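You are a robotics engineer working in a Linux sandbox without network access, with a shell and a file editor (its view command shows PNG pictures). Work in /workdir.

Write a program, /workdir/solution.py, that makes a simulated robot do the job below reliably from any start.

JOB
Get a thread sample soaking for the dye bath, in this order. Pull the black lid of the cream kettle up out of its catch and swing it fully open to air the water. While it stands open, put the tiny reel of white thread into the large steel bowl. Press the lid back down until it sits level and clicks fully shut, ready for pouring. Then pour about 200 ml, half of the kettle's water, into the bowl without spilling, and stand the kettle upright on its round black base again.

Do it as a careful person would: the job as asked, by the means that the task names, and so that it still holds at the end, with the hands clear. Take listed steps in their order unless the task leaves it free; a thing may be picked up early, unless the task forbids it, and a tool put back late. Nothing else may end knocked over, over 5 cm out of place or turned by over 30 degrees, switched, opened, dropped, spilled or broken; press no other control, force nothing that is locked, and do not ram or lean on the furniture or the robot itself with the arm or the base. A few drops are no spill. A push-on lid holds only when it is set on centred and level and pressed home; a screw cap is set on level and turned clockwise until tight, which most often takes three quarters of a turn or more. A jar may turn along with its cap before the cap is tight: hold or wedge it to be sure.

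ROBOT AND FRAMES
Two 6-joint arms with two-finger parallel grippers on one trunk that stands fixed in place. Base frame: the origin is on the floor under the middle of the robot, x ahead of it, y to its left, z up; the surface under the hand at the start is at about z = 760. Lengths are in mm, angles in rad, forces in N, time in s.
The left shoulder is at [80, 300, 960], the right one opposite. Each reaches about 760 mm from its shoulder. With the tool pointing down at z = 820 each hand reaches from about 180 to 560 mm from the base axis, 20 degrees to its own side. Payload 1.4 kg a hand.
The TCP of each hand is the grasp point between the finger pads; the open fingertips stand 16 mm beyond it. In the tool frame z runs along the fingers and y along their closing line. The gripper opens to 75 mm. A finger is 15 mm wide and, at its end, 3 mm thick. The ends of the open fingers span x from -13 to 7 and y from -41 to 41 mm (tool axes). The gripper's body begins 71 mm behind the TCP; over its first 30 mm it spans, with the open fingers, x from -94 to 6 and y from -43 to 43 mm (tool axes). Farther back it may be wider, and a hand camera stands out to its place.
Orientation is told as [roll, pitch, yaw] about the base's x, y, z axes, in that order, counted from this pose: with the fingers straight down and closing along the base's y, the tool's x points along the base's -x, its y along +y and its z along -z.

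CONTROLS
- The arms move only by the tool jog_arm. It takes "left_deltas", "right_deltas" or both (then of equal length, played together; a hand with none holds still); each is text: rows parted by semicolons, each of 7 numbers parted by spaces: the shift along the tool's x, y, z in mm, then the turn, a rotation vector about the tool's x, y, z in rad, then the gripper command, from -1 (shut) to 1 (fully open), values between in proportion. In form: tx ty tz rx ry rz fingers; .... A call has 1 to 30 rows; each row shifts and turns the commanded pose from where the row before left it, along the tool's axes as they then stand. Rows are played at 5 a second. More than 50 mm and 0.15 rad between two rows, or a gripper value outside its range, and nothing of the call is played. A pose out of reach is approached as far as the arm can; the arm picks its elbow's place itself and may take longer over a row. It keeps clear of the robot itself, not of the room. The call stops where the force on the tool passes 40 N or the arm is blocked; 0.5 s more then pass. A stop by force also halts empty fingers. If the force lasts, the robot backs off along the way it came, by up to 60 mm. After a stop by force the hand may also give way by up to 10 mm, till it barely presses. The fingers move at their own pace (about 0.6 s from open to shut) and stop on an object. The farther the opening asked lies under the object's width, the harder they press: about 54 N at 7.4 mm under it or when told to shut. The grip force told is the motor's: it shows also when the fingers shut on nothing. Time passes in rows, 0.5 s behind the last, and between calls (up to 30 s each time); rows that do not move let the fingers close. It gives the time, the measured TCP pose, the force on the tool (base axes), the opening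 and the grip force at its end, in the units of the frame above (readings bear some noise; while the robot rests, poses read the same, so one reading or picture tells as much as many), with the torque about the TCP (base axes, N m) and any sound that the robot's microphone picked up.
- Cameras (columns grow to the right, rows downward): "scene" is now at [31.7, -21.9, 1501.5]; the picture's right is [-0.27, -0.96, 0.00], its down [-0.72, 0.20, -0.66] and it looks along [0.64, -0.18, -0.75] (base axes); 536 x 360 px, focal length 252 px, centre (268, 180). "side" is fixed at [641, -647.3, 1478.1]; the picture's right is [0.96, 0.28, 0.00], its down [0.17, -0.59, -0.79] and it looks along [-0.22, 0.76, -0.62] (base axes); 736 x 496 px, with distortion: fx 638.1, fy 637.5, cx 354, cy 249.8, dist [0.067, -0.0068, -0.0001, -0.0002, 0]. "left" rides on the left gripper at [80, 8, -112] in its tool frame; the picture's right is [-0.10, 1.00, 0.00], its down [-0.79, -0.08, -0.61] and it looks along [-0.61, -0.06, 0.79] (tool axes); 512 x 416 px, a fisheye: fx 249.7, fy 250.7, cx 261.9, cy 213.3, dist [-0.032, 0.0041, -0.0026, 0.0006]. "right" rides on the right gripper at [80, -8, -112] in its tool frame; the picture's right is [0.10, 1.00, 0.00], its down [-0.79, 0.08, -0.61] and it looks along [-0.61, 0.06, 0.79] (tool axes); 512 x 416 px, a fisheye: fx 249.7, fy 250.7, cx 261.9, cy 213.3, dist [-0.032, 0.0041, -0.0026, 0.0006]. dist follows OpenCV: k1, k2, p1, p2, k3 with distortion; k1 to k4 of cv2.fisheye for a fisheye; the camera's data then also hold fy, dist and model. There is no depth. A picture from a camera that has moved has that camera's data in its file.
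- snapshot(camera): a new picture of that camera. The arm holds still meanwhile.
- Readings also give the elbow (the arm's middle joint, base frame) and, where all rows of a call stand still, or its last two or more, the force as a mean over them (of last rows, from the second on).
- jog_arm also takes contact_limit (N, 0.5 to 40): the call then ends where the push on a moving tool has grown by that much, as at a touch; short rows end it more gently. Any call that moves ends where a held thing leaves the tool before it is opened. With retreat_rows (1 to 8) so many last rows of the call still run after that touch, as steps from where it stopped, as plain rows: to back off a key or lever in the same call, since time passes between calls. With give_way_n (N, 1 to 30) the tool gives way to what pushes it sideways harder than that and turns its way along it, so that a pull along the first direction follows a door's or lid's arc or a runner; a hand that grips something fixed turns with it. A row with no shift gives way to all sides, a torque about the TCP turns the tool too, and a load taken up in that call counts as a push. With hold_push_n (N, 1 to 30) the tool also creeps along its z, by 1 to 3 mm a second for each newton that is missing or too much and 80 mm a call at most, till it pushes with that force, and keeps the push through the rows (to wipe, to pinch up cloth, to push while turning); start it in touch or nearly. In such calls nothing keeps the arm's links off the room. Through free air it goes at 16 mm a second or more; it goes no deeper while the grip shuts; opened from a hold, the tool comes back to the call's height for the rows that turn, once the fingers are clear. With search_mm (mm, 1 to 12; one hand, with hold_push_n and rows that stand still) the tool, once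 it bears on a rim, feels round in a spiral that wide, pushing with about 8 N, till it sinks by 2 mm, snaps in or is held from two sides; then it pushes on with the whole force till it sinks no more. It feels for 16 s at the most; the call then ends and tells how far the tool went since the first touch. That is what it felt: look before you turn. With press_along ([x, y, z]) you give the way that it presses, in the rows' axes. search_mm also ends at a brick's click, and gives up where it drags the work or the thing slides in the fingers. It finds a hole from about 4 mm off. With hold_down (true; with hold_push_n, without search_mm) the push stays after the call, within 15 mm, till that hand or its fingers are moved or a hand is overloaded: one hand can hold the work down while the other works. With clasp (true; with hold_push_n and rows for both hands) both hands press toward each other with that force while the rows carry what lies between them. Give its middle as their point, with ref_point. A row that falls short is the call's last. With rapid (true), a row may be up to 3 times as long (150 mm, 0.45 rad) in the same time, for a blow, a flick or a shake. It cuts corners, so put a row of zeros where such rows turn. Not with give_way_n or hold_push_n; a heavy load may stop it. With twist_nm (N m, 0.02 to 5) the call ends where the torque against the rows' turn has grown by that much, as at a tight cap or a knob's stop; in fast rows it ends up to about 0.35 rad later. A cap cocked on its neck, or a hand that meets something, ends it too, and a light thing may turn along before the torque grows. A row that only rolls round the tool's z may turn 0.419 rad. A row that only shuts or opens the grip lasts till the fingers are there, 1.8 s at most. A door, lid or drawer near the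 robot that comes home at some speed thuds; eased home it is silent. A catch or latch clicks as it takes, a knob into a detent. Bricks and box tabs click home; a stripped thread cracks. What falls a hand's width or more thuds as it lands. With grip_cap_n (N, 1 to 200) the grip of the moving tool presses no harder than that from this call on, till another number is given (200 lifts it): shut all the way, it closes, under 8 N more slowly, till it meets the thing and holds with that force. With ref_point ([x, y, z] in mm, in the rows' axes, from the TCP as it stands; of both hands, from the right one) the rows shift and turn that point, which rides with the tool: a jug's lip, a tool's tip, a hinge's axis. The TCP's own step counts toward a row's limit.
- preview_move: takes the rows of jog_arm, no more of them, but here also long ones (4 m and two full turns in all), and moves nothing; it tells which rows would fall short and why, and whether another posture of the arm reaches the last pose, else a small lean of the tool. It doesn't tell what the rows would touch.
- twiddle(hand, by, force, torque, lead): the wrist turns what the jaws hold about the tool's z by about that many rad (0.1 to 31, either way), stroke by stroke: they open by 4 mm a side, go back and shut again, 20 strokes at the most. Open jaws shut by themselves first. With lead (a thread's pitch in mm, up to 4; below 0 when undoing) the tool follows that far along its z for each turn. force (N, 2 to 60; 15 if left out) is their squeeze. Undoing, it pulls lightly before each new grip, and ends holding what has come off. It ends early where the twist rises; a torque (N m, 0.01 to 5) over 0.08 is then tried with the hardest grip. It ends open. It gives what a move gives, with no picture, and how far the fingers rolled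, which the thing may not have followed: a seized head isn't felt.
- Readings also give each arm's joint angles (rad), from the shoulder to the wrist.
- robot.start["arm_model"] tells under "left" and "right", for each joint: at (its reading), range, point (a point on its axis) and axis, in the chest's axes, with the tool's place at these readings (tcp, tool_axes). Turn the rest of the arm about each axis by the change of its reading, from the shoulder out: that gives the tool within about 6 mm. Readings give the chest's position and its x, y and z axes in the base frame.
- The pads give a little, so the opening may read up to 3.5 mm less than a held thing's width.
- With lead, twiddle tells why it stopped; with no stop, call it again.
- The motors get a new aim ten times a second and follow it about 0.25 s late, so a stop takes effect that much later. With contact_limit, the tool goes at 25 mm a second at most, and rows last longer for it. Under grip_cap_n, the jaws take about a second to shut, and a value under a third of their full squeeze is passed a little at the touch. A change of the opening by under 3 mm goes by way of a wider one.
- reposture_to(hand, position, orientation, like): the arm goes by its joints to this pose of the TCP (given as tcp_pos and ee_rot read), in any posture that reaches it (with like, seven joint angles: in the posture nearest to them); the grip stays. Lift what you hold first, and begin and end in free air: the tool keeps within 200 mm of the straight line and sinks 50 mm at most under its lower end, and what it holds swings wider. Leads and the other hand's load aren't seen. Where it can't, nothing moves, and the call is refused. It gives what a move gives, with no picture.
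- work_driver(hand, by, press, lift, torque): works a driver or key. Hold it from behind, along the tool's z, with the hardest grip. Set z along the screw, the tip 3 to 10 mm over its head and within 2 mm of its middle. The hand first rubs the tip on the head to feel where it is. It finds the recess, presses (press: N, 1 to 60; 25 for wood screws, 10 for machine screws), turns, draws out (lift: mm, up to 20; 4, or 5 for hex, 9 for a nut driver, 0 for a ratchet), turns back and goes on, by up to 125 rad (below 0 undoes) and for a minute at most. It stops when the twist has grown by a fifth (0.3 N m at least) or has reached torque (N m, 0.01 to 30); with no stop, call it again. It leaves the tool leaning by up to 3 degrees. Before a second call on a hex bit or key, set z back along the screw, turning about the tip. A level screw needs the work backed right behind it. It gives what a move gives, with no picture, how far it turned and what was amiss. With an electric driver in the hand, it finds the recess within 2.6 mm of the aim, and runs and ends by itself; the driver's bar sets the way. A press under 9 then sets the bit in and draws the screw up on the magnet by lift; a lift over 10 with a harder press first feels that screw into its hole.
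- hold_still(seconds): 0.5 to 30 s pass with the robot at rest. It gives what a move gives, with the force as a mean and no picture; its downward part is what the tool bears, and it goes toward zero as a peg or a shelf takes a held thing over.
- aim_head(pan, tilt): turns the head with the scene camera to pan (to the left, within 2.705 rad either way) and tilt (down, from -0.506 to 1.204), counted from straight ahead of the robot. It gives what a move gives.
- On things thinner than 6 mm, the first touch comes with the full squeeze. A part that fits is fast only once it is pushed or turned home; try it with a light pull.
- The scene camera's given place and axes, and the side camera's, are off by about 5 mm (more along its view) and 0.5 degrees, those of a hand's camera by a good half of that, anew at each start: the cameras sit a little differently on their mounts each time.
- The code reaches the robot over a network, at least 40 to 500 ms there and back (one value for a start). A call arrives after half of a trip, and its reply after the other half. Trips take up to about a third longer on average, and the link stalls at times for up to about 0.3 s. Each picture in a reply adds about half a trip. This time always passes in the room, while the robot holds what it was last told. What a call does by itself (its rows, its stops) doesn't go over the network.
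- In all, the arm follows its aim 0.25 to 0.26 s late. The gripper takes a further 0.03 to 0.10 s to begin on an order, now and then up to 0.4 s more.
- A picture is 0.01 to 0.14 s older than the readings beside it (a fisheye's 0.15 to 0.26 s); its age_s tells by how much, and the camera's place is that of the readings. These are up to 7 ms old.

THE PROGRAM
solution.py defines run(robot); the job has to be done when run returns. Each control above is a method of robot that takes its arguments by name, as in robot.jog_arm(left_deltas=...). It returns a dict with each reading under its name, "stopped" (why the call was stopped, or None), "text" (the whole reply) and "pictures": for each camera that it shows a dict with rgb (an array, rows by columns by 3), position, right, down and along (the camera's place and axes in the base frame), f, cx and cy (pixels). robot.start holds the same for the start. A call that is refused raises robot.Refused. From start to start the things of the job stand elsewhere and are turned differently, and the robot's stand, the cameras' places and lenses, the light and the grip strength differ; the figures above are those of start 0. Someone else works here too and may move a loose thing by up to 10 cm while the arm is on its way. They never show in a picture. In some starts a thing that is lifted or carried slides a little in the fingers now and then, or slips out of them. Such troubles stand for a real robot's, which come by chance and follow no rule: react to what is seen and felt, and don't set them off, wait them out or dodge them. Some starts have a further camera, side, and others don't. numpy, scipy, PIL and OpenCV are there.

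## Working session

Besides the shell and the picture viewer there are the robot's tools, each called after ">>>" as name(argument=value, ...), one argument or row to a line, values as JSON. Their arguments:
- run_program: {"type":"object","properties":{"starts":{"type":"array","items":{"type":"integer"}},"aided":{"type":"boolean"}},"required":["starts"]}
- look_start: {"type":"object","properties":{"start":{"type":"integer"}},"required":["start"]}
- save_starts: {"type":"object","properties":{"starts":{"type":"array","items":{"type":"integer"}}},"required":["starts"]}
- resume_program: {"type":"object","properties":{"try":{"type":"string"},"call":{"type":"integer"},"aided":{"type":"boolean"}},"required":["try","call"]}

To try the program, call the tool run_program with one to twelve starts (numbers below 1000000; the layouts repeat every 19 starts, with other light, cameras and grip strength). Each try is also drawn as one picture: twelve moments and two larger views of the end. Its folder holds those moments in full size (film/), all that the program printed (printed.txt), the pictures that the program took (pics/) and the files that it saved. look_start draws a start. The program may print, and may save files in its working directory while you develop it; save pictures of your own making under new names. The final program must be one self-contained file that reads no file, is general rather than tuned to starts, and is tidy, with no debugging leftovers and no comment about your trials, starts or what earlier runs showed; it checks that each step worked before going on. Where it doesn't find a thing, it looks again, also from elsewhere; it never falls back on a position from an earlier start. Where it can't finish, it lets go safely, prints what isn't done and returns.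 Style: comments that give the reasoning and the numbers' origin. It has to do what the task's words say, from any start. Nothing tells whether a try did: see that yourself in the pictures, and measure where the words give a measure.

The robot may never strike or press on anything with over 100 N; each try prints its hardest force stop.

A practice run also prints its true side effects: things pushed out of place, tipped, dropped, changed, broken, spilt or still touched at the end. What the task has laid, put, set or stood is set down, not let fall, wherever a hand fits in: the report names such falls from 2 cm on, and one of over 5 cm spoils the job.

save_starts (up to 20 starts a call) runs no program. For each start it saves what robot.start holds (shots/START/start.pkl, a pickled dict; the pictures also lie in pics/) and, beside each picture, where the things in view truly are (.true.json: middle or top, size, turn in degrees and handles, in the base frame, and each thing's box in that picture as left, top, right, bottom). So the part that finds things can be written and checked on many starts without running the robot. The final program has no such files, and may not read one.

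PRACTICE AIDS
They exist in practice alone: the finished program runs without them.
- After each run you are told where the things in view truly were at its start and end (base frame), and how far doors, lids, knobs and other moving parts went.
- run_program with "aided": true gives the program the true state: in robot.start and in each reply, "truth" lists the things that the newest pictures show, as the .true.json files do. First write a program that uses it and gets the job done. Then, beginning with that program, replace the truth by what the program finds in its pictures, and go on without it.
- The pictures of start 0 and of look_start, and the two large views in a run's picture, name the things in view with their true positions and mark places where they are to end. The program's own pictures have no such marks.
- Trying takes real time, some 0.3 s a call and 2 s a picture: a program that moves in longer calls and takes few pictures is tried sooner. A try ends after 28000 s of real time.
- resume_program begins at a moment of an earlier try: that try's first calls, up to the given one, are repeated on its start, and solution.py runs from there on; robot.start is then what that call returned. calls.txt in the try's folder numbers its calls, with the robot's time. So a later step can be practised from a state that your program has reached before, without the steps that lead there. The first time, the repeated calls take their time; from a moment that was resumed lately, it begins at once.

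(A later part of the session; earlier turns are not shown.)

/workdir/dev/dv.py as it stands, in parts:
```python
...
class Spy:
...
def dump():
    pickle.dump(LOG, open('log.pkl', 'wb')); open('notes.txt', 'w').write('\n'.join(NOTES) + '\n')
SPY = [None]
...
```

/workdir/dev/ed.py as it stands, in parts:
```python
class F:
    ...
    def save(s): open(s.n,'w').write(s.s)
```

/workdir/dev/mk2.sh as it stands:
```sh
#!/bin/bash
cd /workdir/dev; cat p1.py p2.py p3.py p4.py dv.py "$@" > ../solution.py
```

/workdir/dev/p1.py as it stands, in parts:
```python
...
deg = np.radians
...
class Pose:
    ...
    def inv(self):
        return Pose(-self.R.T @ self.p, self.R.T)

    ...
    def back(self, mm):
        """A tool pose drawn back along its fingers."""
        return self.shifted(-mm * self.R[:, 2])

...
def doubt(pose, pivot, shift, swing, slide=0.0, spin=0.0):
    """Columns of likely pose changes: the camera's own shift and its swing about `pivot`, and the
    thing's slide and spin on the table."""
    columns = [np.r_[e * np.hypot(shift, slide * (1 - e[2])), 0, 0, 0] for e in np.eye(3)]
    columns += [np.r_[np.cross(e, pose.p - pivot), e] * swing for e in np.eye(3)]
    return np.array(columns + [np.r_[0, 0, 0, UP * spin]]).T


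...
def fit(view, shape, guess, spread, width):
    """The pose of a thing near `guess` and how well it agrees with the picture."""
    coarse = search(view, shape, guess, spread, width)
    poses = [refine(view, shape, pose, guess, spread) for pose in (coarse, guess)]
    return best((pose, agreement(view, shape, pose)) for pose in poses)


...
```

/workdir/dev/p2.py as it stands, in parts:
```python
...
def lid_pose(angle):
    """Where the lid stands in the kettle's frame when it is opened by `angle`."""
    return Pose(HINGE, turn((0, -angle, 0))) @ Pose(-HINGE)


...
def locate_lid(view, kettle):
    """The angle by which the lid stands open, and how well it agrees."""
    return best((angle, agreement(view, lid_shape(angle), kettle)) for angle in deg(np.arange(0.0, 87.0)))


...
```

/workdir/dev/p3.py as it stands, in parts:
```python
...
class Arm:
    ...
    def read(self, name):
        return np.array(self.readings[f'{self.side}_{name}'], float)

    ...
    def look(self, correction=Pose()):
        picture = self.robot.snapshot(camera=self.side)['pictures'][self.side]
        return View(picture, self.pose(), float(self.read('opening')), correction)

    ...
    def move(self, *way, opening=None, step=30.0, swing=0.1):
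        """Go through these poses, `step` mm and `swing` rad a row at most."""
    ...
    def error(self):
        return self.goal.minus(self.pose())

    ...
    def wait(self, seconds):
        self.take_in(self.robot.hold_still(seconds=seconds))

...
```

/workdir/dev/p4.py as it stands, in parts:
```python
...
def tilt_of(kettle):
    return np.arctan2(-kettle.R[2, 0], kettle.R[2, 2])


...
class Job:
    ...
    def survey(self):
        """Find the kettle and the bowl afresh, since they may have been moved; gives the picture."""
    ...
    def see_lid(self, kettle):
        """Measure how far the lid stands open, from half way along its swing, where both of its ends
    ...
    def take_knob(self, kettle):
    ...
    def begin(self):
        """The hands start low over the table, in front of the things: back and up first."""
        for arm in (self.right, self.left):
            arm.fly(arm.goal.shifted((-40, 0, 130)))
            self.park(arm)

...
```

```bash
cd /workdir; cp dev/final_v4.py solution.py; ls -d runs/06[3-9]* runs/07* 2>/dev/null; ls runs/06[3-9]*/pics
```

```text
runs/063_start816180
runs/064_start816180
runs/065_start816180
runs/063_start816180/pics:
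024_right.json
024_right.png
025_scene.json
025_scene.png

runs/064_start816180/pics:
027_right.json
027_right.png
028_scene.json
028_scene.png

runs/065_start816180/pics:
055_right.json
055_right.png
056_scene.json
056_scene.png
```

```bash
cd /workdir; cat > solution.py <<'EOF'
def run(robot):
    print('\n'.join(l for l in robot.start['text'].split('\n') if not l.startswith(('left_', 'chest', 'head'))))
    robot.snapshot(camera='right')
    robot.snapshot(camera='scene')
EOF
```

```text
(no output)
```

>>> resume_program(
  try="062_start816180",
  call=20,
  aided=true,
)

```text
start 816180: the program ran to its end; ended at 38 s after 2 calls; force stops 0; side effects: none; picture: runs/066_start816180/film.png
truly, at the start (base frame, mm): kettle lid middle [611.0, -143.0, 975.0], turned to -0.0 degrees (shut 0.0, open 82.0); thread spool middle [399.0, 265.0, 781.0], turned -158.0 degrees; dye bowl middle [640.0, 106.0, 822.0], turned 4.0 degrees; kettle middle [610.0, -171.0, 874.0], turned -90.0 degrees; kettle switch middle [513.0, -195.0, 798.0], turned to 0.0 degrees (shut 0.0, open 14.0); kettle plug middle [590.0, -380.0, 781.0], turned -90.0 degrees; kettle base cord middle [619.0, -268.0, 769.0]; kettle base middle [610.0, -140.0, 771.0], turned -90.0 degrees; ball winder core middle [790.0, -180.0, 807.0], turned -90.0 degrees
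truly, at the end (base frame, mm): kettle lid middle [610.0, -144.0, 975.0], turned to -0.0 degrees (shut 0.0, open 82.0); thread spool middle [399.0, 265.0, 781.0], turned -158.0 degrees; dye bowl middle [640.0, 106.0, 822.0], turned 4.0 degrees; kettle middle [610.0, -172.0, 874.0], turned -90.0 degrees; kettle switch middle [513.0, -197.0, 798.0], turned to 0.0 degrees (shut 0.0, open 14.0); kettle base cord middle [619.0, -268.0, 769.0]; kettle base middle [610.0, -140.0, 771.0], turned -90.0 degrees; kettle plug middle [590.0, -380.0, 781.0], turned -90.0 degrees; ball winder core middle [790.0, -180.0, 807.0], turned -90.0 degrees; ball winder core middle [850.0, -260.0, 807.0], turned -90.0 degrees; empty spool middle [850.0, -40.0, 811.0], turned -90.0 degrees; full spool middle [920.0, -110.0, 811.0], turned -90.0 degrees
truly, parts that move: kettle lid turns from 0 (shut) to 82 (open) degrees: -0 at the start, -0 to 82 on the way, -0 at the end; kettle switch turns from 0 (shut) to 14 (open) degrees: 0 at the start, 0 to 0 on the way, 0 at the end
time_s: 37.8
right_tcp_pos: [600.9, -222.4, 1055.9]
right_ee_rot: [1.454, -0.03, -1.168]
right_wrist_force: [0.1, 0.4, 1.8]
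right_mean force: [0.43, 0.83, 2.32]
right_wrist_torque: [-0.09, 0.09, -0.05]
right_opening: 49.6
right_grasp_force: 0.2
right_joint angles: [-0.066, 0.358, 0.0, 1.953, -0.609, 1.108, 1.482]
right_elbow: [172.4, -306.8, 1205.4]
right joints allow a turn about the tool's z of: [0.524, -3.491]
heard: click
```

>>> resume_program(
  try="062_start816180",
  call=21,
  aided=true,
)

```text
start 816180: the program ran to its end; ended at 40 s after 2 calls; force stops 0; side effects: none; picture: runs/067_start816180/film.png
truly, at the start (base frame, mm): kettle lid middle [611.0, -143.0, 975.0], turned to -0.0 degrees (shut 0.0, open 82.0); thread spool middle [399.0, 265.0, 781.0], turned -158.0 degrees; dye bowl middle [640.0, 106.0, 822.0], turned 4.0 degrees; kettle middle [610.0, -171.0, 874.0], turned -90.0 degrees; kettle switch middle [513.0, -195.0, 798.0], turned to 0.0 degrees (shut 0.0, open 14.0); kettle plug middle [590.0, -380.0, 781.0], turned -90.0 degrees; kettle base cord middle [619.0, -268.0, 769.0]; kettle base middle [610.0, -140.0, 771.0], turned -90.0 degrees; ball winder core middle [790.0, -180.0, 807.0], turned -90.0 degrees
truly, at the end (base frame, mm): kettle lid middle [610.0, -144.0, 975.0], turned to -0.0 degrees (shut 0.0, open 82.0); thread spool middle [399.0, 265.0, 781.0], turned -158.0 degrees; dye bowl middle [640.0, 106.0, 822.0], turned 4.0 degrees; kettle middle [610.0, -172.0, 874.0], turned -90.0 degrees; kettle switch middle [513.0, -197.0, 798.0], turned to 0.0 degrees (shut 0.0, open 14.0); kettle plug middle [590.0, -380.0, 781.0], turned -90.0 degrees; kettle base cord middle [619.0, -268.0, 769.0]; kettle base middle [610.0, -140.0, 771.0], turned -90.0 degrees; ball winder core middle [790.0, -180.0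, 807.0], turned -90.0 degrees; ball winder core middle [850.0, -260.0, 807.0], turned -90.0 degrees
truly, parts that move: kettle lid turns from 0 (shut) to 82 (open) degrees: -0 at the start, -0 to 82 on the way, -0 at the end; kettle switch turns from 0 (shut) to 14 (open) degrees: 0 at the start, 0 to 0 on the way, 0 at the end
time_s: 39.8
right_tcp_pos: [512.2, -262.5, 1062.5]
right_ee_rot: [1.452, -0.014, -1.168]
right_wrist_force: [6.2, -0.8, -0.3]
right_wrist_torque: [0.03, 0.0, -0.06]
right_opening: 49.7
right_grasp_force: 0.0
right_joint angles: [-0.209, 0.058, 0.0, 2.295, -0.637, 0.965, 1.475]
right_elbow: [94.3, -308.5, 1225.0]
right joints allow a turn about the tool's z of: [0.524, -3.491]
```

>>> resume_program(
  try="062_start816180",
  call=22,
  aided=true,
)

```text
start 816180: the program ran to its end; ended at 42 s after 2 calls; force stops 0; side effects: none; picture: runs/068_start816180/film.png
truly, at the start (base frame, mm): kettle lid middle [611.0, -143.0, 975.0], turned to -0.0 degrees (shut 0.0, open 82.0); thread spool middle [399.0, 265.0, 781.0], turned -158.0 degrees; dye bowl middle [640.0, 106.0, 822.0], turned 4.0 degrees; kettle middle [610.0, -171.0, 874.0], turned -90.0 degrees; kettle switch middle [513.0, -195.0, 798.0], turned to 0.0 degrees (shut 0.0, open 14.0); kettle plug middle [590.0, -380.0, 781.0], turned -90.0 degrees; kettle base cord middle [619.0, -268.0, 769.0]; kettle base middle [610.0, -140.0, 771.0], turned -90.0 degrees; ball winder core middle [790.0, -180.0, 807.0], turned -90.0 degrees
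truly, at the end (base frame, mm): kettle lid middle [610.0, -144.0, 975.0], turned to -0.0 degrees (shut 0.0, open 82.0); thread spool middle [399.0, 265.0, 781.0], turned -158.0 degrees; dye bowl middle [640.0, 106.0, 822.0], turned 4.0 degrees; kettle middle [610.0, -172.0, 874.0], turned -90.0 degrees; kettle switch middle [513.0, -197.0, 798.0], turned to 0.0 degrees (shut 0.0, open 14.0); kettle base middle [610.0, -140.0, 771.0], turned -90.0 degrees; kettle base cord middle [619.0, -268.0, 769.0]; kettle plug middle [590.0, -380.0, 781.0], turned -90.0 degrees; ball winder core middle [790.0, -180.0, 807.0], turned -90.0 degrees
truly, parts that move: kettle lid turns from 0 (shut) to 82 (open) degrees: -0 at the start, -0 to 82 on the way, -0 at the end; kettle switch turns from 0 (shut) to 14 (open) degrees: 0 at the start, 0 to 0 on the way, 0 at the end
time_s: 41.8
right_tcp_pos: [484.7, -198.8, 1097.5]
right_ee_rot: [0.97, -0.639, -0.889]
right_wrist_force: [-0.4, -0.8, -2.9]
right_wrist_torque: [0.07, -0.09, -0.02]
right_opening: 49.7
right_grasp_force: 0.0
right_joint angles: [0.101, -0.117, 0.0, 1.885, 0.283, 1.398, 0.749]
right_elbow: [48.3, -302.5, 1223.0]
right joints allow a turn about the tool's z of: [1.222, -2.793]
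```

```bash
cd /workdir; cp dev/final_v4.py solution.py; python3 - <<'EOF'
import glob,numpy as np,cv2
from PIL import Image
top=[];bot=[]
for d in sorted(glob.glob('/workdir/runs/06[4678]_start816180')):
    im=np.array(Image.open(glob.glob(d+'/pics/*right.png')[0]).convert('RGB'))[::-1,::-1]
    im=np.ascontiguousarray((255*(im/255.)**.6).astype(np.uint8)); cv2.putText(im,d[-15:-12],(4,16),0,.55,(255,255,0),2); top.append(im)
    im=np.array(Image.open(glob.glob(d+'/pics/*scene.png')[0]).convert('RGB'))[80:210,280:440]
    bot.append(cv2.resize((255*(im/255.)**.6).astype(np.uint8),(512,416),interpolation=cv2.INTER_CUBIC))
Image.fromarray(np.vstack([np.hstack(top),np.hstack(bot)])).save('/tmp/a.png')
EOF
```

```text
(no output)
```

View /tmp/a.png

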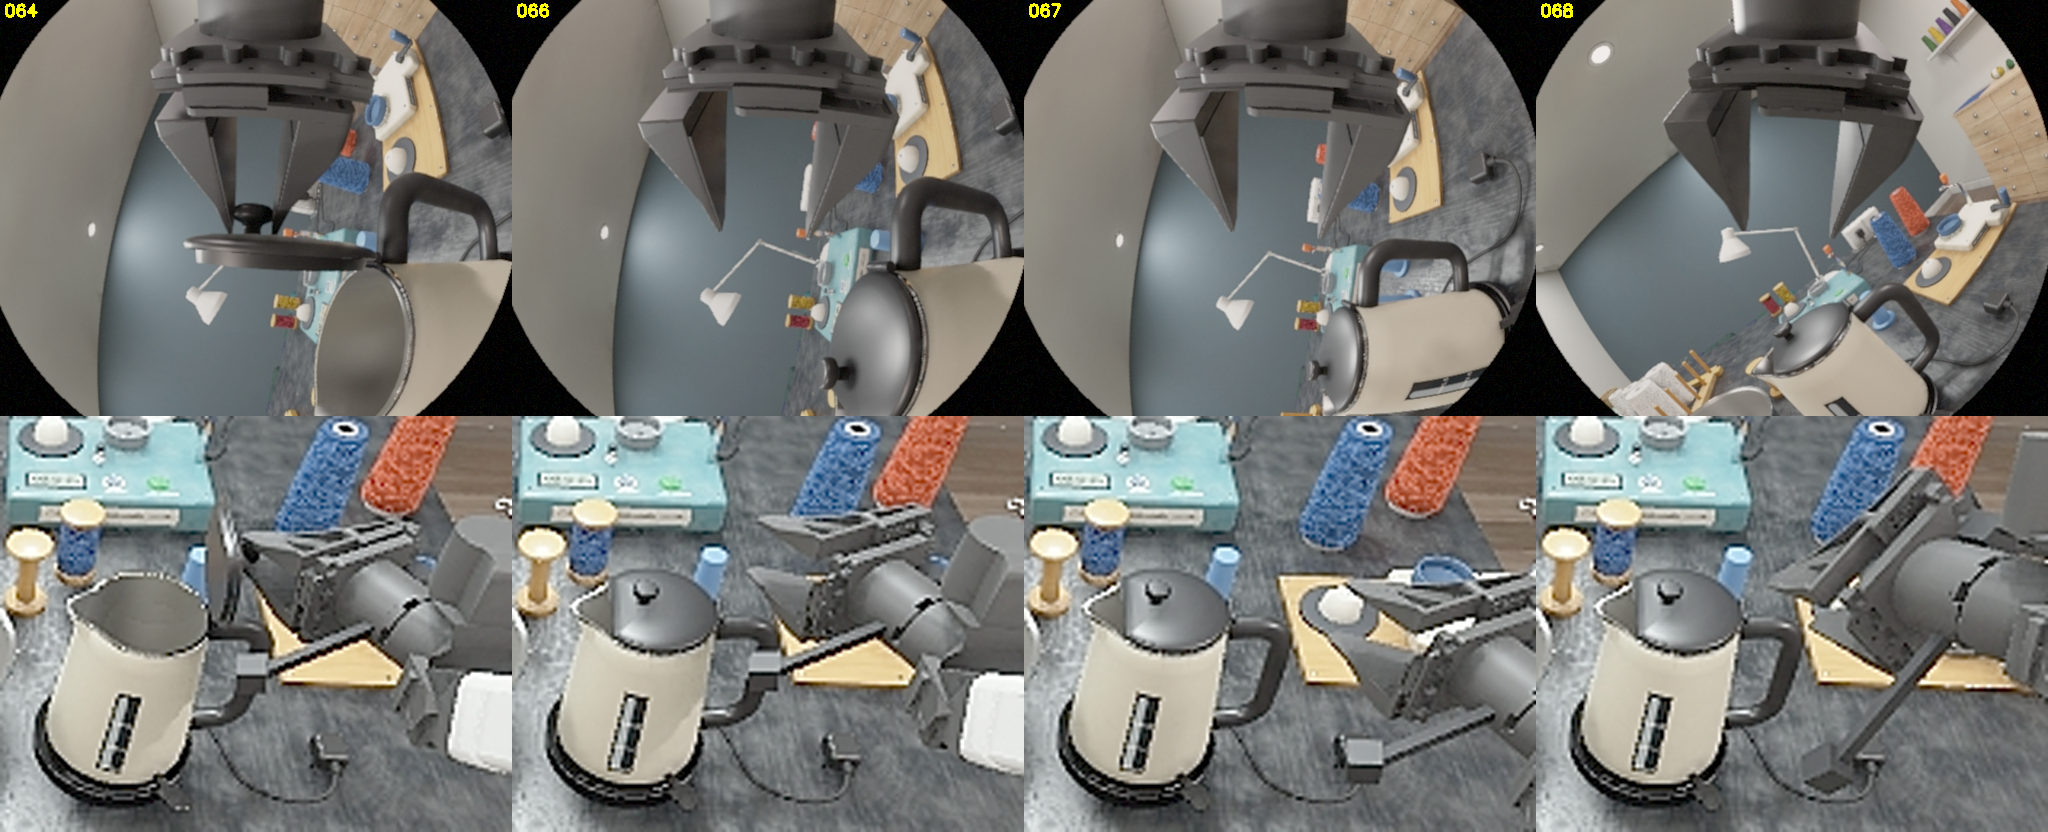

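```bash
cd /workdir/dev; cat > go_lid.py <<'EOF'

def state(job, tag, kettle=None):
    arm = job.right; view = arm.look(); T = SPY[0].truth; k = T['kettle']; l = T['kettle lid']
    line = f"{tag:10s} lid true {l.get('now')} kettle {k['centre']} tilt {k['tilt']} pivot {l['pivot']} err {arm.error()[:3]} {np.degrees(arm.error()[3:])} F {arm.read('wrist_force')} T {np.round(arm.read('wrist_torque'), 2).tolist()}"
    if kettle is not None:
        found, score = fit(view, kettle_body, kettle, doubt(kettle, view.pivot, 11, deg(4), 5, 0.1), 9)
        angle, s2 = locate_lid(view, found)
        line += f' | seen {np.degrees(angle):.0f} ({score:.2f} {s2:.2f}) lean {np.degrees(tilt_of(found)):.1f}'
    print(line)


def run(robot):
    SPY[0] = robot = Spy(robot)
    try:
        job = Job(robot); job.begin(); job.survey()
        kettle = job.take_knob(job.see_lid(job.kettle)); arm = job.right
        state(job, 'grip', kettle)
        hold = (kettle @ lid_pose(job.lid)).inv() @ arm.goal; a0 = job.lid
        for a in (70, 74, 78, 82, 86):
            arm.move(*[kettle @ lid_pose(x) @ hold for x in np.linspace(a0, deg(a), 21 if a == 70 else 3)[1:]]); a0 = deg(a)
            state(job, f'to {a}', kettle)
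        for a in (82, 78, 74, 68):
            arm.move(*[kettle @ lid_pose(x) @ hold for x in np.linspace(a0, deg(a), 3)[1:]]); a0 = deg(a)
            state(job, f'back {a}', kettle)
        arm.move(opening=50); state(job, 'let go')
        arm.move(arm.goal.back(100), step=15); arm.wait(3); state(job, 'away')
    finally:
        dump()
EOF
./mk2.sh go_lid.py
```

```text
(no output)
```

>>> run_program(
  starts=[816180,570663,808703,376049],
  aided=true,
)

```text
start 816180: the program ran to its end; ended at 63 s after 42 calls; force stops 0; side effects: none; picture: runs/069_start816180/film.png
truly, at the start (base frame, mm): kettle lid middle [611.0, -143.0, 975.0], turned to -0.0 degrees (shut 0.0, open 82.0); thread spool middle [399.0, 265.0, 781.0], turned -158.0 degrees; dye bowl middle [640.0, 106.0, 822.0], turned 4.0 degrees; kettle middle [610.0, -171.0, 874.0], turned -90.0 degrees; kettle switch middle [513.0, -195.0, 798.0], turned to 0.0 degrees (shut 0.0, open 14.0); kettle plug middle [590.0, -380.0, 781.0], turned -90.0 degrees; kettle base cord middle [619.0, -268.0, 769.0]; kettle base middle [610.0, -140.0, 771.0], turned -90.0 degrees; ball winder core middle [790.0, -180.0, 807.0], turned -90.0 degrees
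truly, at the end (base frame, mm): kettle lid middle [611.0, -146.0, 975.0], turned to -0.0 degrees (shut 0.0, open 82.0); thread spool middle [399.0, 265.0, 781.0], turned -158.0 degrees; dye bowl middle [640.0, 106.0, 822.0], turned 4.0 degrees; kettle middle [609.0, -174.0, 874.0], turned -92.0 degrees; kettle switch middle [512.0, -196.0, 798.0], turned to 0.0 degrees (shut 0.0, open 14.0); kettle base cord middle [619.0, -268.0, 769.0]; kettle plug middle [590.0, -380.0, 781.0], turned -90.0 degrees; kettle base middle [610.0, -140.0, 771.0], turned -90.0 degrees; ball winder core middle [790.0, -180.0, 807.0], turned -90.0 degrees; ball winder core middle [850.0, -260.0, 807.0], turned -90.0 degrees
truly, parts that move: kettle lid turns from 0 (shut) to 82 (open) degrees: -0 at the start, -0 to 82 on the way, -0 at the end; kettle switch turns from 0 (shut) to 14 (open) degrees: 0 at the start, 0 to 0 on the way, 0 at the end
grip       lid true 1.5 kettle [610.0, -172.0, 874.0] tilt 0 pivot [610.0, -202.0, 975.0] err [0. 0. 0.] [0. 0. 0.] F [-3.6 -0.4 -0.1] T [-0.02, -0.06, -0.03] | seen 2 (0.83 0.65) lean -0.4
to 70      lid true 71.2 kettle [610.0, -173.0, 874.0] tilt 0 pivot [609.0, -203.0, 975.0] err [-3.2 -0.5  2.1] [ 0.4 -0.6  0.7] F [ 0.9  2.7 -0.4] T [0.03, 0.06, -0.19] | seen 71 (0.83 0.68) lean -0.5
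to 74      lid true 75.1 kettle [610.0, -174.0, 874.0] tilt 0 pivot [609.0, -204.0, 975.0] err [-3.7 -0.6  2.2] [ 0.5 -0.8  0.9] F [2.3 0.8 1.6] T [0.06, 0.11, -0.1] | seen 75 (0.83 0.64) lean -0.2
to 78      lid true 79.2 kettle [610.0, -174.0, 874.0] tilt 0 pivot [609.0, -204.0, 975.0] err [-3.5 -0.4  2. ] [ 0.4 -0.8  0.8] F [2.5 2.1 1. ] T [0.05, 0.02, -0.11] | seen 80 (0.89 0.58) lean -0.2
to 82      lid true 82.0 kettle [610.0, -174.0, 874.0] tilt 0 pivot [609.0, -205.0, 975.0] err [-3.1 -0.5  2.2] [ 1.2 -0.8  0.5] F [1.6 2.  2.3] T [-0.4, 0.41, -0.08] | seen 82 (0.89 0.69) lean -0.5
to 86      lid true 82.0 kettle [609.0, -175.0, 875.0] tilt 1 pivot [608.0, -207.0, 975.0] err [-2.5 -2.1  1.4] [ 2.2 -0.1  0.2] F [1.3 1.4 2.1] T [-0.33, 0.15, -0.1] | seen 82 (0.88 0.57) lean -1.2
back 82    lid true 82.0 kettle [609.0, -174.0, 874.0] tilt 0 pivot [609.0, -204.0, 975.0] err [-3.4 -1.4  2.1] [-0.8 -0.   0.1] F [ 2.   0.2 -0.7] T [-0.07, 0.26, 0.06] | seen 82 (0.85 0.61) lean -0.1
back 78    lid true 78.5 kettle [609.0, -174.0, 874.0] tilt 0 pivot [609.0, -204.0, 975.0] err [-3.4 -0.5  2.1] [-1.2 -0.1 -0. ] F [ 1.3  0.2 -2.7] T [0.07, 0.17, 0.04] | seen 79 (0.88 0.63) lean -0.1
back 74    lid true 74.4 kettle [609.0, -174.0, 874.0] tilt 0 pivot [609.0, -204.0, 975.0] err [-3.3  0.   1.9] [-1.1 -0.3 -0.2] F [ 7.2  0.4 -0.3] T [0.07, 0.18, 0.01] | seen 74 (0.90 0.73) lean -0.2
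back 68    lid true 68.9 kettle [609.0, -174.0, 874.0] tilt 0 pivot [609.0, -204.0, 975.0] err [-3.3 -0.4  1.9] [-1.4 -0.4 -0.2] F [-0.5  0.5 -2.4] T [0.13, -0.01, -0.06] | seen 69 (0.81 0.71) lean -0.1
let go     lid true -0.0 kettle [609.0, -174.0, 874.0] tilt 0 pivot [609.0, -204.0, 975.0] err [-3.4  0.3  3.3] [-0.6 -0.3  0.1] F [ 1.2  0.4 -2. ] T [0.11, -0.07, 0.02]
away       lid true -0.0 kettle [609.0, -174.0, 874.0] tilt 0 pivot [609.0, -204.0, 975.0] err [-5.2 -0.3 -1.9] [-0.1  0.6  0.5] F [3.8 0.4 0.9] T [0.04, -0.06, -0.07]

start 570663: the program ran to its end; ended at 72 s after 41 calls; force stops 0; side effects: none; picture: runs/069_start570663/film.png
truly, at the start (base frame, mm): kettle lid middle [511.0, -143.0, 975.0], turned to -0.0 degrees (shut 0.0, open 82.0); thread spool middle [352.0, 285.0, 781.0], turned -145.0 degrees; dye bowl middle [520.0, 107.0, 822.0], turned -84.0 degrees; kettle middle [510.0, -171.0, 874.0], turned -90.0 degrees; kettle switch middle [413.0, -195.0, 798.0], turned to 0.0 degrees (shut 0.0, open 14.0); kettle plug middle [490.0, -380.0, 781.0], turned -90.0 degrees; kettle base cord middle [519.0, -268.0, 769.0]; kettle base middle [510.0, -140.0, 771.0], turned -90.0 degrees; ball winder core middle [690.0, -180.0, 807.0], turned -90.0 degrees; ball winder core middle [750.0, -260.0, 807.0], turned -90.0 degrees; taut yarn hank middle [626.0, 600.0, 813.0], turned -90.0 degrees; ball winder crank middle [610.0, -620.0, 823.0], turned to 0.0 degrees (shut 0.0, open 360.0); empty spool middle [750.0, -40.0, 811.0], turned -90.0 degrees; ball winder chuck middle [760.0, -548.0, 811.0], turned to 0.0 degrees (shut 0.0, open 360.0)
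truly, at the end (base frame, mm): kettle lid middle [510.0, -145.0, 975.0], turned to -0.0 degrees (shut 0.0, open 82.0); thread spool middle [352.0, 285.0, 781.0], turned -145.0 degrees; dye bowl middle [520.0, 107.0, 822.0], turned -84.0 degrees; kettle middle [510.0, -173.0, 874.0], turned -89.0 degrees; kettle switch middle [414.0, -198.0, 798.0], turned to 0.0 degrees (shut 0.0, open 14.0); kettle base cord middle [519.0, -268.0, 769.0]; kettle plug middle [490.0, -380.0, 781.0], turned -90.0 degrees; kettle base middle [510.0, -140.0, 771.0], turned -90.0 degrees; taut yarn hank middle [626.0, 600.0, 813.0], turned -90.0 degrees; ball winder core middle [690.0, -180.0, 807.0], turned -90.0 degrees; ball winder core middle [750.0, -260.0, 807.0], turned -90.0 degrees
truly, parts that move: kettle lid turns from 0 (shut) to 82 (open) degrees: -0 at the start, -0 to 82 on the way, -0 at the end; kettle switch turns from 0 (shut) to 14 (open) degrees: 0 at the start, 0 to 0 on the way, 0 at the end; ball winder crank turns from 0 (shut) to 360 (open) degrees: 0 at the start, 0 to 0 on the way, 0 at the end; ball winder chuck turns from 0 (shut) to 360 (open) degrees: 0 at the start, 0 to 0 on the way, 0 at the end
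grip       lid true 0.7 kettle [510.0, -172.0, 874.0] tilt 0 pivot [510.0, -202.0, 975.0] err [0. 0. 0.] [0. 0. 0.] F [-1.2 -0.7  0.5] T [-0.03, -0.03, -0.01] | seen 1 (0.82 0.68) lean -0.7
to 70      lid true 69.6 kettle [510.0, -172.0, 874.0] tilt 0 pivot [510.0, -202.0, 975.0] err [-0.5 -3.9 -0.7] [ 0.3 -0.3 -1. ] F [0.7 1.8 0.8] T [0.02, -0.2, -0.07] | seen 70 (0.82 0.65) lean -0.4
to 74      lid true 73.9 kettle [510.0, -172.0, 874.0] tilt 0 pivot [510.0, -202.0, 975.0] err [-0.2 -3.6 -0.6] [-0.  -0.2 -0.9] F [1.8 3.3 2.2] T [0.03, 0.1, 0.01] | seen 74 (0.87 0.68) lean -0.4
to 78      lid true 77.6 kettle [510.0, -172.0, 874.0] tilt 0 pivot [510.0, -202.0, 975.0] err [-0.5 -3.9 -1. ] [ 0.4 -0.3 -1.1] F [-1.5  2.7  0.8] T [0.08, -0.08, -0.12] | seen 78 (0.88 0.58) lean -0.2
to 82      lid true 81.8 kettle [510.0, -172.0, 874.0] tilt 0 pivot [510.0, -202.0, 975.0] err [-0.9 -3.9 -0.8] [ 0.2 -0.3 -1. ] F [0.1 1.9 2.1] T [0.08, -0.03, -0.09] | seen 82 (0.86 0.65) lean -0.3
to 86      lid true 82.0 kettle [510.0, -175.0, 875.0] tilt 1 pivot [510.0, -207.0, 975.0] err [-0.3 -2.3 -2. ] [ 1.5  0.7 -1.1] F [ 1.3 -0.6  3.9] T [-0.53, 0.45, 0.04] | seen 83 (0.88 0.50) lean -1.6
back 82    lid true 81.9 kettle [510.0, -172.0, 874.0] tilt 0 pivot [510.0, -203.0, 975.0] err [-1.  -2.9 -0.6] [-0.9  0.5 -1.3] F [-0.2 -0.6 -1.8] T [0.1, -0.15, -0.05] | seen 82 (0.87 0.57) lean -0.2
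back 78    lid true 78.0 kettle [510.0, -173.0, 874.0] tilt 0 pivot [510.0, -203.0, 975.0] err [-0.8 -2.9 -0.7] [-1.   0.5 -1.3] F [ 1.5  0.3 -3. ] T [0.1, -0.03, 0.06] | seen 78 (0.85 0.56) lean -0.1
back 74    lid true 74.3 kettle [510.0, -173.0, 874.0] tilt 0 pivot [510.0, -203.0, 975.0] err [-0.5 -3.  -0.6] [-1.4  0.4 -1.4] F [ 1.   0.1 -2.8] T [0.07, 0.0, 0.09] | seen 75 (0.86 0.51) lean -0.3
back 68    lid true 68.0 kettle [510.0, -173.0, 874.0] tilt 0 pivot [510.0, -203.0, 975.0] err [-0.8 -3.4 -0.4] [-1.   0.4 -1.6] F [-2.6  0.  -1. ] T [0.02, -0.02, 0.04] | seen 68 (0.80 0.57) lean -0.2
let go     lid true -0.0 kettle [510.0, -173.0, 874.0] tilt 0 pivot [510.0, -203.0, 975.0] err [-2.9 -0.5  0.2] [-0.5  0.3 -0.3] F [ 1.1  0.4 -0.8] T [0.07, -0.05, 0.06]
away       lid true -0.0 kettle [510.0, -173.0, 874.0] tilt 0 pivot [510.0, -203.0, 975.0] err [-4.9  0.9 -0.7] [-0.   0.3  0.1] F [3.  0.5 0.4] T [0.0, -0.05, -0.03]

start 808703: the program ran to its end; ended at 64 s after 45 calls; force stops 0; side effects: none; picture: runs/069_start808703/film.png
truly, at the start (base frame, mm): kettle lid middle [561.0, -193.0, 975.0], turned to -0.0 degrees (shut 0.0, open 82.0); thread spool middle [413.0, 156.0, 781.0], turned 133.0 degrees; dye bowl middle [603.0, 82.0, 822.0], turned 83.0 degrees; kettle middle [560.0, -221.0, 874.0], turned -90.0 degrees; kettle base top [560.0, -190.0, 777.0], turned 0.0 degrees; kettle switch middle [463.0, -245.0, 798.0], turned to 0.0 degrees (shut 0.0, open 14.0); kettle base cord middle [569.0, -318.0, 769.0]; kettle plug middle [540.0, -430.0, 781.0], turned -90.0 degrees; kettle base middle [560.0, -190.0, 771.0], turned -90.0 degrees; ball winder core middle [740.0, -230.0, 807.0], turned -90.0 degrees; taut yarn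 hank middle [676.0, 550.0, 813.0], turned -90.0 degrees; ball winder core middle [800.0, -310.0, 807.0], turned -90.0 degrees
truly, at the end (base frame, mm): kettle lid middle [567.0, -192.0, 975.0], turned to -0.0 degrees (shut 0.0, open 82.0); thread spool middle [413.0, 156.0, 781.0], turned 133.0 degrees; dye bowl middle [603.0, 82.0, 822.0], turned 83.0 degrees; kettle middle [568.0, -220.0, 874.0], turned -86.0 degrees; kettle base top [561.0, -190.0, 777.0], turned 0.0 degrees; kettle switch middle [474.0, -251.0, 798.0], turned to 0.0 degrees (shut 0.0, open 14.0); kettle base cord middle [569.0, -317.0, 769.0]; kettle base middle [561.0, -190.0, 771.0], turned -90.0 degrees; kettle plug middle [540.0, -430.0, 781.0], turned -90.0 degrees; ball winder core middle [740.0, -230.0, 807.0], turned -90.0 degrees; taut yarn hank middle [676.0, 550.0, 813.0], turned -90.0 degrees; ball winder core middle [800.0, -310.0, 807.0], turned -90.0 degrees
truly, parts that move: kettle lid turns from 0 (shut) to 82 (open) degrees: -0 at the start, -0 to 82 on the way, -0 at the end; kettle switch turns from 0 (shut) to 14 (open) degrees: 0 at the start, 0 to 0 on the way, 0 at the end; ball winder crank turns from 0 (shut) to 360 (open) degrees: 0 at the start, 0 to 0 on the way, 0 at the end
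grip       lid true -0.0 kettle [560.0, -221.0, 874.0] tilt 0 pivot [560.0, -251.0, 975.0] err [0. 0. 0.] [0. 0. 0.] F [-2.  -1.6  0.6] T [0.01, 0.05, 0.0] | seen 8 (0.72 0.24) lean -4.2
to 70      lid true 69.8 kettle [564.0, -223.0, 875.0] tilt 1 pivot [566.0, -253.0, 976.0] err [-1.1  7.8 -5.3] [1.6 0.9 1.1] F [-5.7 -2.5  4.1] T [-0.35, 0.31, 0.01] | seen 70 (0.77 0.68) lean -0.9
to 74      lid true 73.2 kettle [565.0, -224.0, 875.0] tilt 1 pivot [568.0, -253.0, 976.0] err [-2.2  7.9 -5.4] [1.9 1.2 1.7] F [-3.6 -2.2  2.6] T [-0.27, 0.11, 0.04] | seen 73 (0.80 0.82) lean -0.4
to 78      lid true 77.3 kettle [568.0, -220.0, 874.0] tilt 0 pivot [570.0, -250.0, 975.0] err [-1.6  5.6 -3.7] [1.8 1.6 1.1] F [-1.6 -1.4  2.7] T [-0.19, 0.02, 0.07] | seen 77 (0.81 0.72) lean -0.4
to 82      lid true 81.6 kettle [568.0, -220.0, 874.0] tilt 0 pivot [570.0, -250.0, 975.0] err [-1.8  6.  -3.5] [1.7 1.1 1.1] F [-0.8 -2.2  2.2] T [-0.16, 0.05, -0.03] | seen 83 (0.76 0.40) lean 0.2
to 86      lid true 82.0 kettle [568.0, -220.0, 874.0] tilt 0 pivot [571.0, -250.0, 975.0] err [-1.2  1.9 -3.6] [2.6 1.9 0.7] F [-1.7 -0.8  3.7] T [-0.32, 0.01, -0.01] | seen 83 (0.78 0.46) lean 0.3
back 82    lid true 79.9 kettle [568.0, -220.0, 874.0] tilt 0 pivot [571.0, -250.0, 975.0] err [-2.1  4.1 -3.6] [0.7 2.  0.4] F [-2.3 -2.6 -2.5] T [0.0, -0.15, 0.08] | seen 80 (0.80 0.66) lean 0.3
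back 78    lid true 75.6 kettle [569.0, -220.0, 874.0] tilt 0 pivot [571.0, -250.0, 975.0] err [-3.2  3.7 -3.8] [0.8 2.4 0.1] F [-1.1 -1.6 -2.9] T [0.02, -0.36, -0.01] | seen 76 (0.80 0.71) lean -0.1
back 74    lid true 71.4 kettle [569.0, -220.0, 874.0] tilt 0 pivot [571.0, -250.0, 975.0] err [-3.4  3.5 -3.9] [ 0.9  2.9 -0.1] F [-0.4 -0.9 -2.2] T [0.03, -0.25, 0.05] | seen 72 (0.79 0.70) lean -0.3
back 68    lid true 64.5 kettle [569.0, -220.0, 874.0] tilt 0 pivot [571.0, -250.0, 975.0] err [-4.1  1.6 -4. ] [ 1.3  3.4 -0.3] F [ 1.  -2.8 -2.9] T [-0.02, -0.56, 0.13] | seen 65 (0.77 0.79) lean -0.7
let go     lid true -0.0 kettle [568.0, -220.0, 874.0] tilt 0 pivot [571.0, -250.0, 975.0] err [-2.2  1.   3.9] [ 0.7  0.5 -0.4] F [-1.3 -1.1 -1.5] T [-0.06, -0.16, 0.03]
away       lid true -0.0 kettle [568.0, -220.0, 874.0] tilt 0 pivot [571.0, -250.0, 975.0] err [-4.  -1.8  3.6] [-0.2 -0.2 -0.2] F [ 3.6  0.5 -0.4] T [0.0, -0.04, -0.04]

start 376049: the program ran to its end; ended at 62 s after 41 calls; force stops 0; side effects: none; picture: runs/069_start376049/film.png
truly, at the start (base frame, mm): kettle lid middle [611.0, -93.0, 975.0], turned to -0.0 degrees (shut 0.0, open 82.0); thread spool middle [449.0, 92.0, 781.0], turned 157.0 degrees; dye bowl middle [667.0, 194.0, 822.0], turned 6.0 degrees; kettle middle [610.0, -121.0, 874.0], turned -90.0 degrees; kettle switch middle [513.0, -145.0, 798.0], turned to 0.0 degrees (shut 0.0, open 14.0); kettle plug middle [590.0, -330.0, 781.0], turned -90.0 degrees; kettle base cord middle [619.0, -218.0, 769.0]; kettle base middle [610.0, -90.0, 771.0], turned -90.0 degrees; ball winder crank middle [710.0, -570.0, 823.0], turned to 0.0 degrees (shut 0.0, open 360.0); ball winder core middle [790.0, -130.0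, 807.0], turned -90.0 degrees
truly, at the end (base frame, mm): kettle lid middle [611.0, -91.0, 975.0], turned to -0.0 degrees (shut 0.0, open 82.0); thread spool middle [449.0, 92.0, 781.0], turned 157.0 degrees; dye bowl middle [667.0, 194.0, 822.0], turned 6.0 degrees; kettle middle [610.0, -119.0, 874.0], turned -92.0 degrees; kettle switch middle [513.0, -140.0, 798.0], turned to 0.0 degrees (shut 0.0, open 14.0); kettle base cord middle [619.0, -218.0, 769.0]; kettle plug middle [590.0, -330.0, 781.0], turned -90.0 degrees; kettle base middle [610.0, -90.0, 771.0], turned -90.0 degrees; ball winder core middle [790.0, -130.0, 807.0], turned -90.0 degrees; ball winder core middle [850.0, -210.0, 807.0], turned -90.0 degrees
truly, parts that move: kettle lid turns from 0 (shut) to 82 (open) degrees: -0 at the start, -0 to 81.5 on the way, -0 at the end; kettle switch turns from 0 (shut) to 14 (open) degrees: 0 at the start, 0 to 0 on the way, 0 at the end; ball winder crank turns from 0 (shut) to 360 (open) degrees: 0 at the start, 0 to 0 on the way, 0 at the end
grip       lid true -0.0 kettle [610.0, -121.0, 874.0] tilt 0 pivot [610.0, -151.0, 975.0] err [0. 0. 0.] [0. 0. 0.] F [-6.2 -2.5  0.6] T [0.1, -0.11, -0.02] | seen 0 (0.83 0.59) lean 4.7
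to 70      lid true 66.1 kettle [610.0, -119.0, 874.0] tilt 0 pivot [609.0, -149.0, 975.0] err [-2.7 -1.6 10.8] [ 2.5 -0.3 -0.9] F [-0.2  0.7 -3. ] T [-0.07, -0.58, 0.06] | seen 67 (0.88 0.56) lean 5.0
to 74      lid true 69.9 kettle [609.0, -119.0, 874.0] tilt 0 pivot [608.0, -149.0, 975.0] err [-1.1 -2.4 11.6] [ 2.6 -0.6 -1. ] F [ 2.2  0.  -1.8] T [-0.13, -0.48, 0.08] | seen 70 (0.88 0.55) lean 5.0
to 78      lid true 73.8 kettle [609.0, -119.0, 874.0] tilt 0 pivot [608.0, -149.0, 975.0] err [-0.3 -2.8 12. ] [ 2.8 -0.5 -0.7] F [-2.   1.4 -0.6] T [-0.09, -0.4, 0.08] | seen 74 (0.89 0.61) lean 4.7
to 82      lid true 77.7 kettle [610.0, -119.0, 874.0] tilt 0 pivot [609.0, -149.0, 975.0] err [-0.4 -3.1 12.4] [ 2.7 -0.8 -1.1] F [-0.1  0.3 -0.8] T [-0.08, -0.61, 0.0] | seen 78 (0.86 0.55) lean 4.8
to 86      lid true 81.5 kettle [610.0, -118.0, 874.0] tilt 0 pivot [609.0, -148.0, 975.0] err [-0.3 -3.2 12.7] [ 2.8 -0.7 -0.8] F [ 0.9  0.1 -1. ] T [-0.11, -0.5, 0.03] | seen 81 (0.78 0.33) lean 4.9
back 82    lid true 80.3 kettle [610.0, -119.0, 874.0] tilt 0 pivot [609.0, -149.0, 975.0] err [-0.5 -1.  12.9] [ 0.2 -0.9 -1.4] F [-3.6 -0.6 -3.5] T [0.05, -0.31, 0.04] | seen 80 (0.85 0.49) lean 5.0
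back 78    lid true 77.1 kettle [610.0, -119.0, 874.0] tilt 0 pivot [609.0, -149.0, 975.0] err [-0.6 -0.8 12.8] [-0.4 -1.2 -1.3] F [ 1.6 -1.8 -0.8] T [-0.03, 0.15, 0.13] | seen 76 (0.88 0.49) lean 5.0
back 74    lid true 73.4 kettle [610.0, -119.0, 874.0] tilt 0 pivot [609.0, -149.0, 975.0] err [-1.  -0.2 11.9] [-0.7 -1.4 -1. ] F [-1.3 -0.3 -2.2] T [0.01, -0.04, -0.05] | seen 73 (0.88 0.51) lean 5.1
back 68    lid true 67.8 kettle [610.0, -119.0, 874.0] tilt 0 pivot [609.0, -149.0, 975.0] err [-1.3  0.6 10.6] [-1.1 -1.6 -0.6] F [ 0.1 -0.9 -0.6] T [-0.01, 0.38, 0.02] | seen 68 (0.88 0.58) lean 5.3
let go     lid true -0.0 kettle [610.0, -119.0, 874.0] tilt 0 pivot [609.0, -149.0, 975.0] err [-2.1  1.8 11.3] [-0.4 -1.4 -0.3] F [ 0.5 -1.5 -1.1] T [0.04, 0.12, 0.02]
away       lid true -0.0 kettle [610.0, -119.0, 874.0] tilt 0 pivot [609.0, -149.0, 975.0] err [-6.2 -0.6 -0.9] [-0.4  0.7  0. ] F [3.8 1.7 0.8] T [-0.03, -0.07, -0.09]
```

```bash
cd /workdir; cp dev/final_v4.py solution.py
```

```text
(no output)
```

```bash
cd /workdir; md5sum solution.py dev/final_v4.py; ls dev | head -100; grep -n "def " dev/p4.py
```

```text
8a490021edc24fb9af995f63ab61d177  solution.py
8a490021edc24fb9af995f63ab61d177  dev/final_v4.py
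K.pkl
aid.py
bundle.py
dbg.py
dbg2.py
dv.py
e1.py
e10x.py
e11x.py
e12x.py
e13x.py
e14x.py
e15.py
e16.py
e17.py
e18.py
e19.py
e2.py
e20.py
e21.py
e3.py
e4.py
e5.py
e6.py
e7.py
e8.py
e9x.py
ed.py
exlib.py
final_v1.py
final_v2.py
final_v3.py
final_v4.py
fits.pkl
geo.py
go.py
go_lid.py
kshape.py
mk.sh
mk2.sh
mkfinal.sh
mkset.py
mont.py
p0.py
p1.py
p1_exp.py
p1_pre.py
p1_v7.py
p2.py
p2_pre.py
p2_v1.py
p2_v2.py
p2_v3.py
p2_v7.py
p3.py
p3_pre.py
p3_v1.py
p3_v7.py
p4.py
p4_pre.py
p4_v1.py
p4_v2.py
p4_v3.py
p4_v4.py
p4_v5.py
p4_v6.py
p4_v7.py
p4_v8.py
p5.py
peak.sh
reach.py
set.pkl
shape.py
show.py
strip.py
t1.py
t10.py
t11.py
t12.py
t13.py
t14.py
t15.py
t16.py
t17.py
t18.py
t19.py
t2.py
t20.py
t21.py
t22.py
t23.py
t24.py
t25.py
t26.py
t27.py
t28.py
t29.py
t3.py
t30.py
t31.py
10:def clearance(tool, bowl, kettle):
24:def heading(arm, point):
30:def overhead(start, end):
35:def at_knob(kettle, lid, back):
41:def pouring(tilt, home, spot, yaw):
51:def tilt_of(kettle):
55:def low_edge(R):
60:def on_edge(R):
77:    def __init__(self, robot):
92:    def hop(self, arm, tool, opening=None):
95:    def park(self, arm):
101:    def views(self):
111:    def survey(self):
124:    def look_from(self, arm, tool, shape, thing, first=False, width=9, enough=SURE):
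138:    def see_lid(self, kettle):
149:    def take_knob(self, kettle):
159:    def swing_lid(self, kettle, end):
164:    def leave_knob(self, kettle):
169:    def open_lid(self):
179:    def shut_lid(self):
198:    def find_reel(self):
221:    def reel_grasp(self, reel, ahead):
242:    def take_reel(self, reel, ahead):
258:    def into_bowl(self, bowl):
278:    def over_bowl(self, opening):
284:    def lower_reel(self):
297:    def reel_in_bowl(self):
305:    def put_reel(self):
317:    def post_watcher(self):
341:    def watch(self, sure=True):
367:    def hanging(self, aside=deg(50)):
382:    def carry(self, kettle, sure=True):
396:    def follow(self, view, shape, thing):
405:    def take_kettle(self):
419:    def lift_kettle(self):
426:    def plan_pour(self, bowl):
439:    def pour(self):
459:    def seated(self, kettle):
465:    def roll_upright(self):
480:    def lower_kettle(self):
497:    def stand_kettle(self):
512:    def pour_water(self):
529:    def withdraw(self, arm):
537:    def clear_hands(self):
545:    def give_back_reel(self):
552:    def works(self, name, step):
561:    def attempt(self, name, step):
571:    def begin(self):
577:    def run(self):
```

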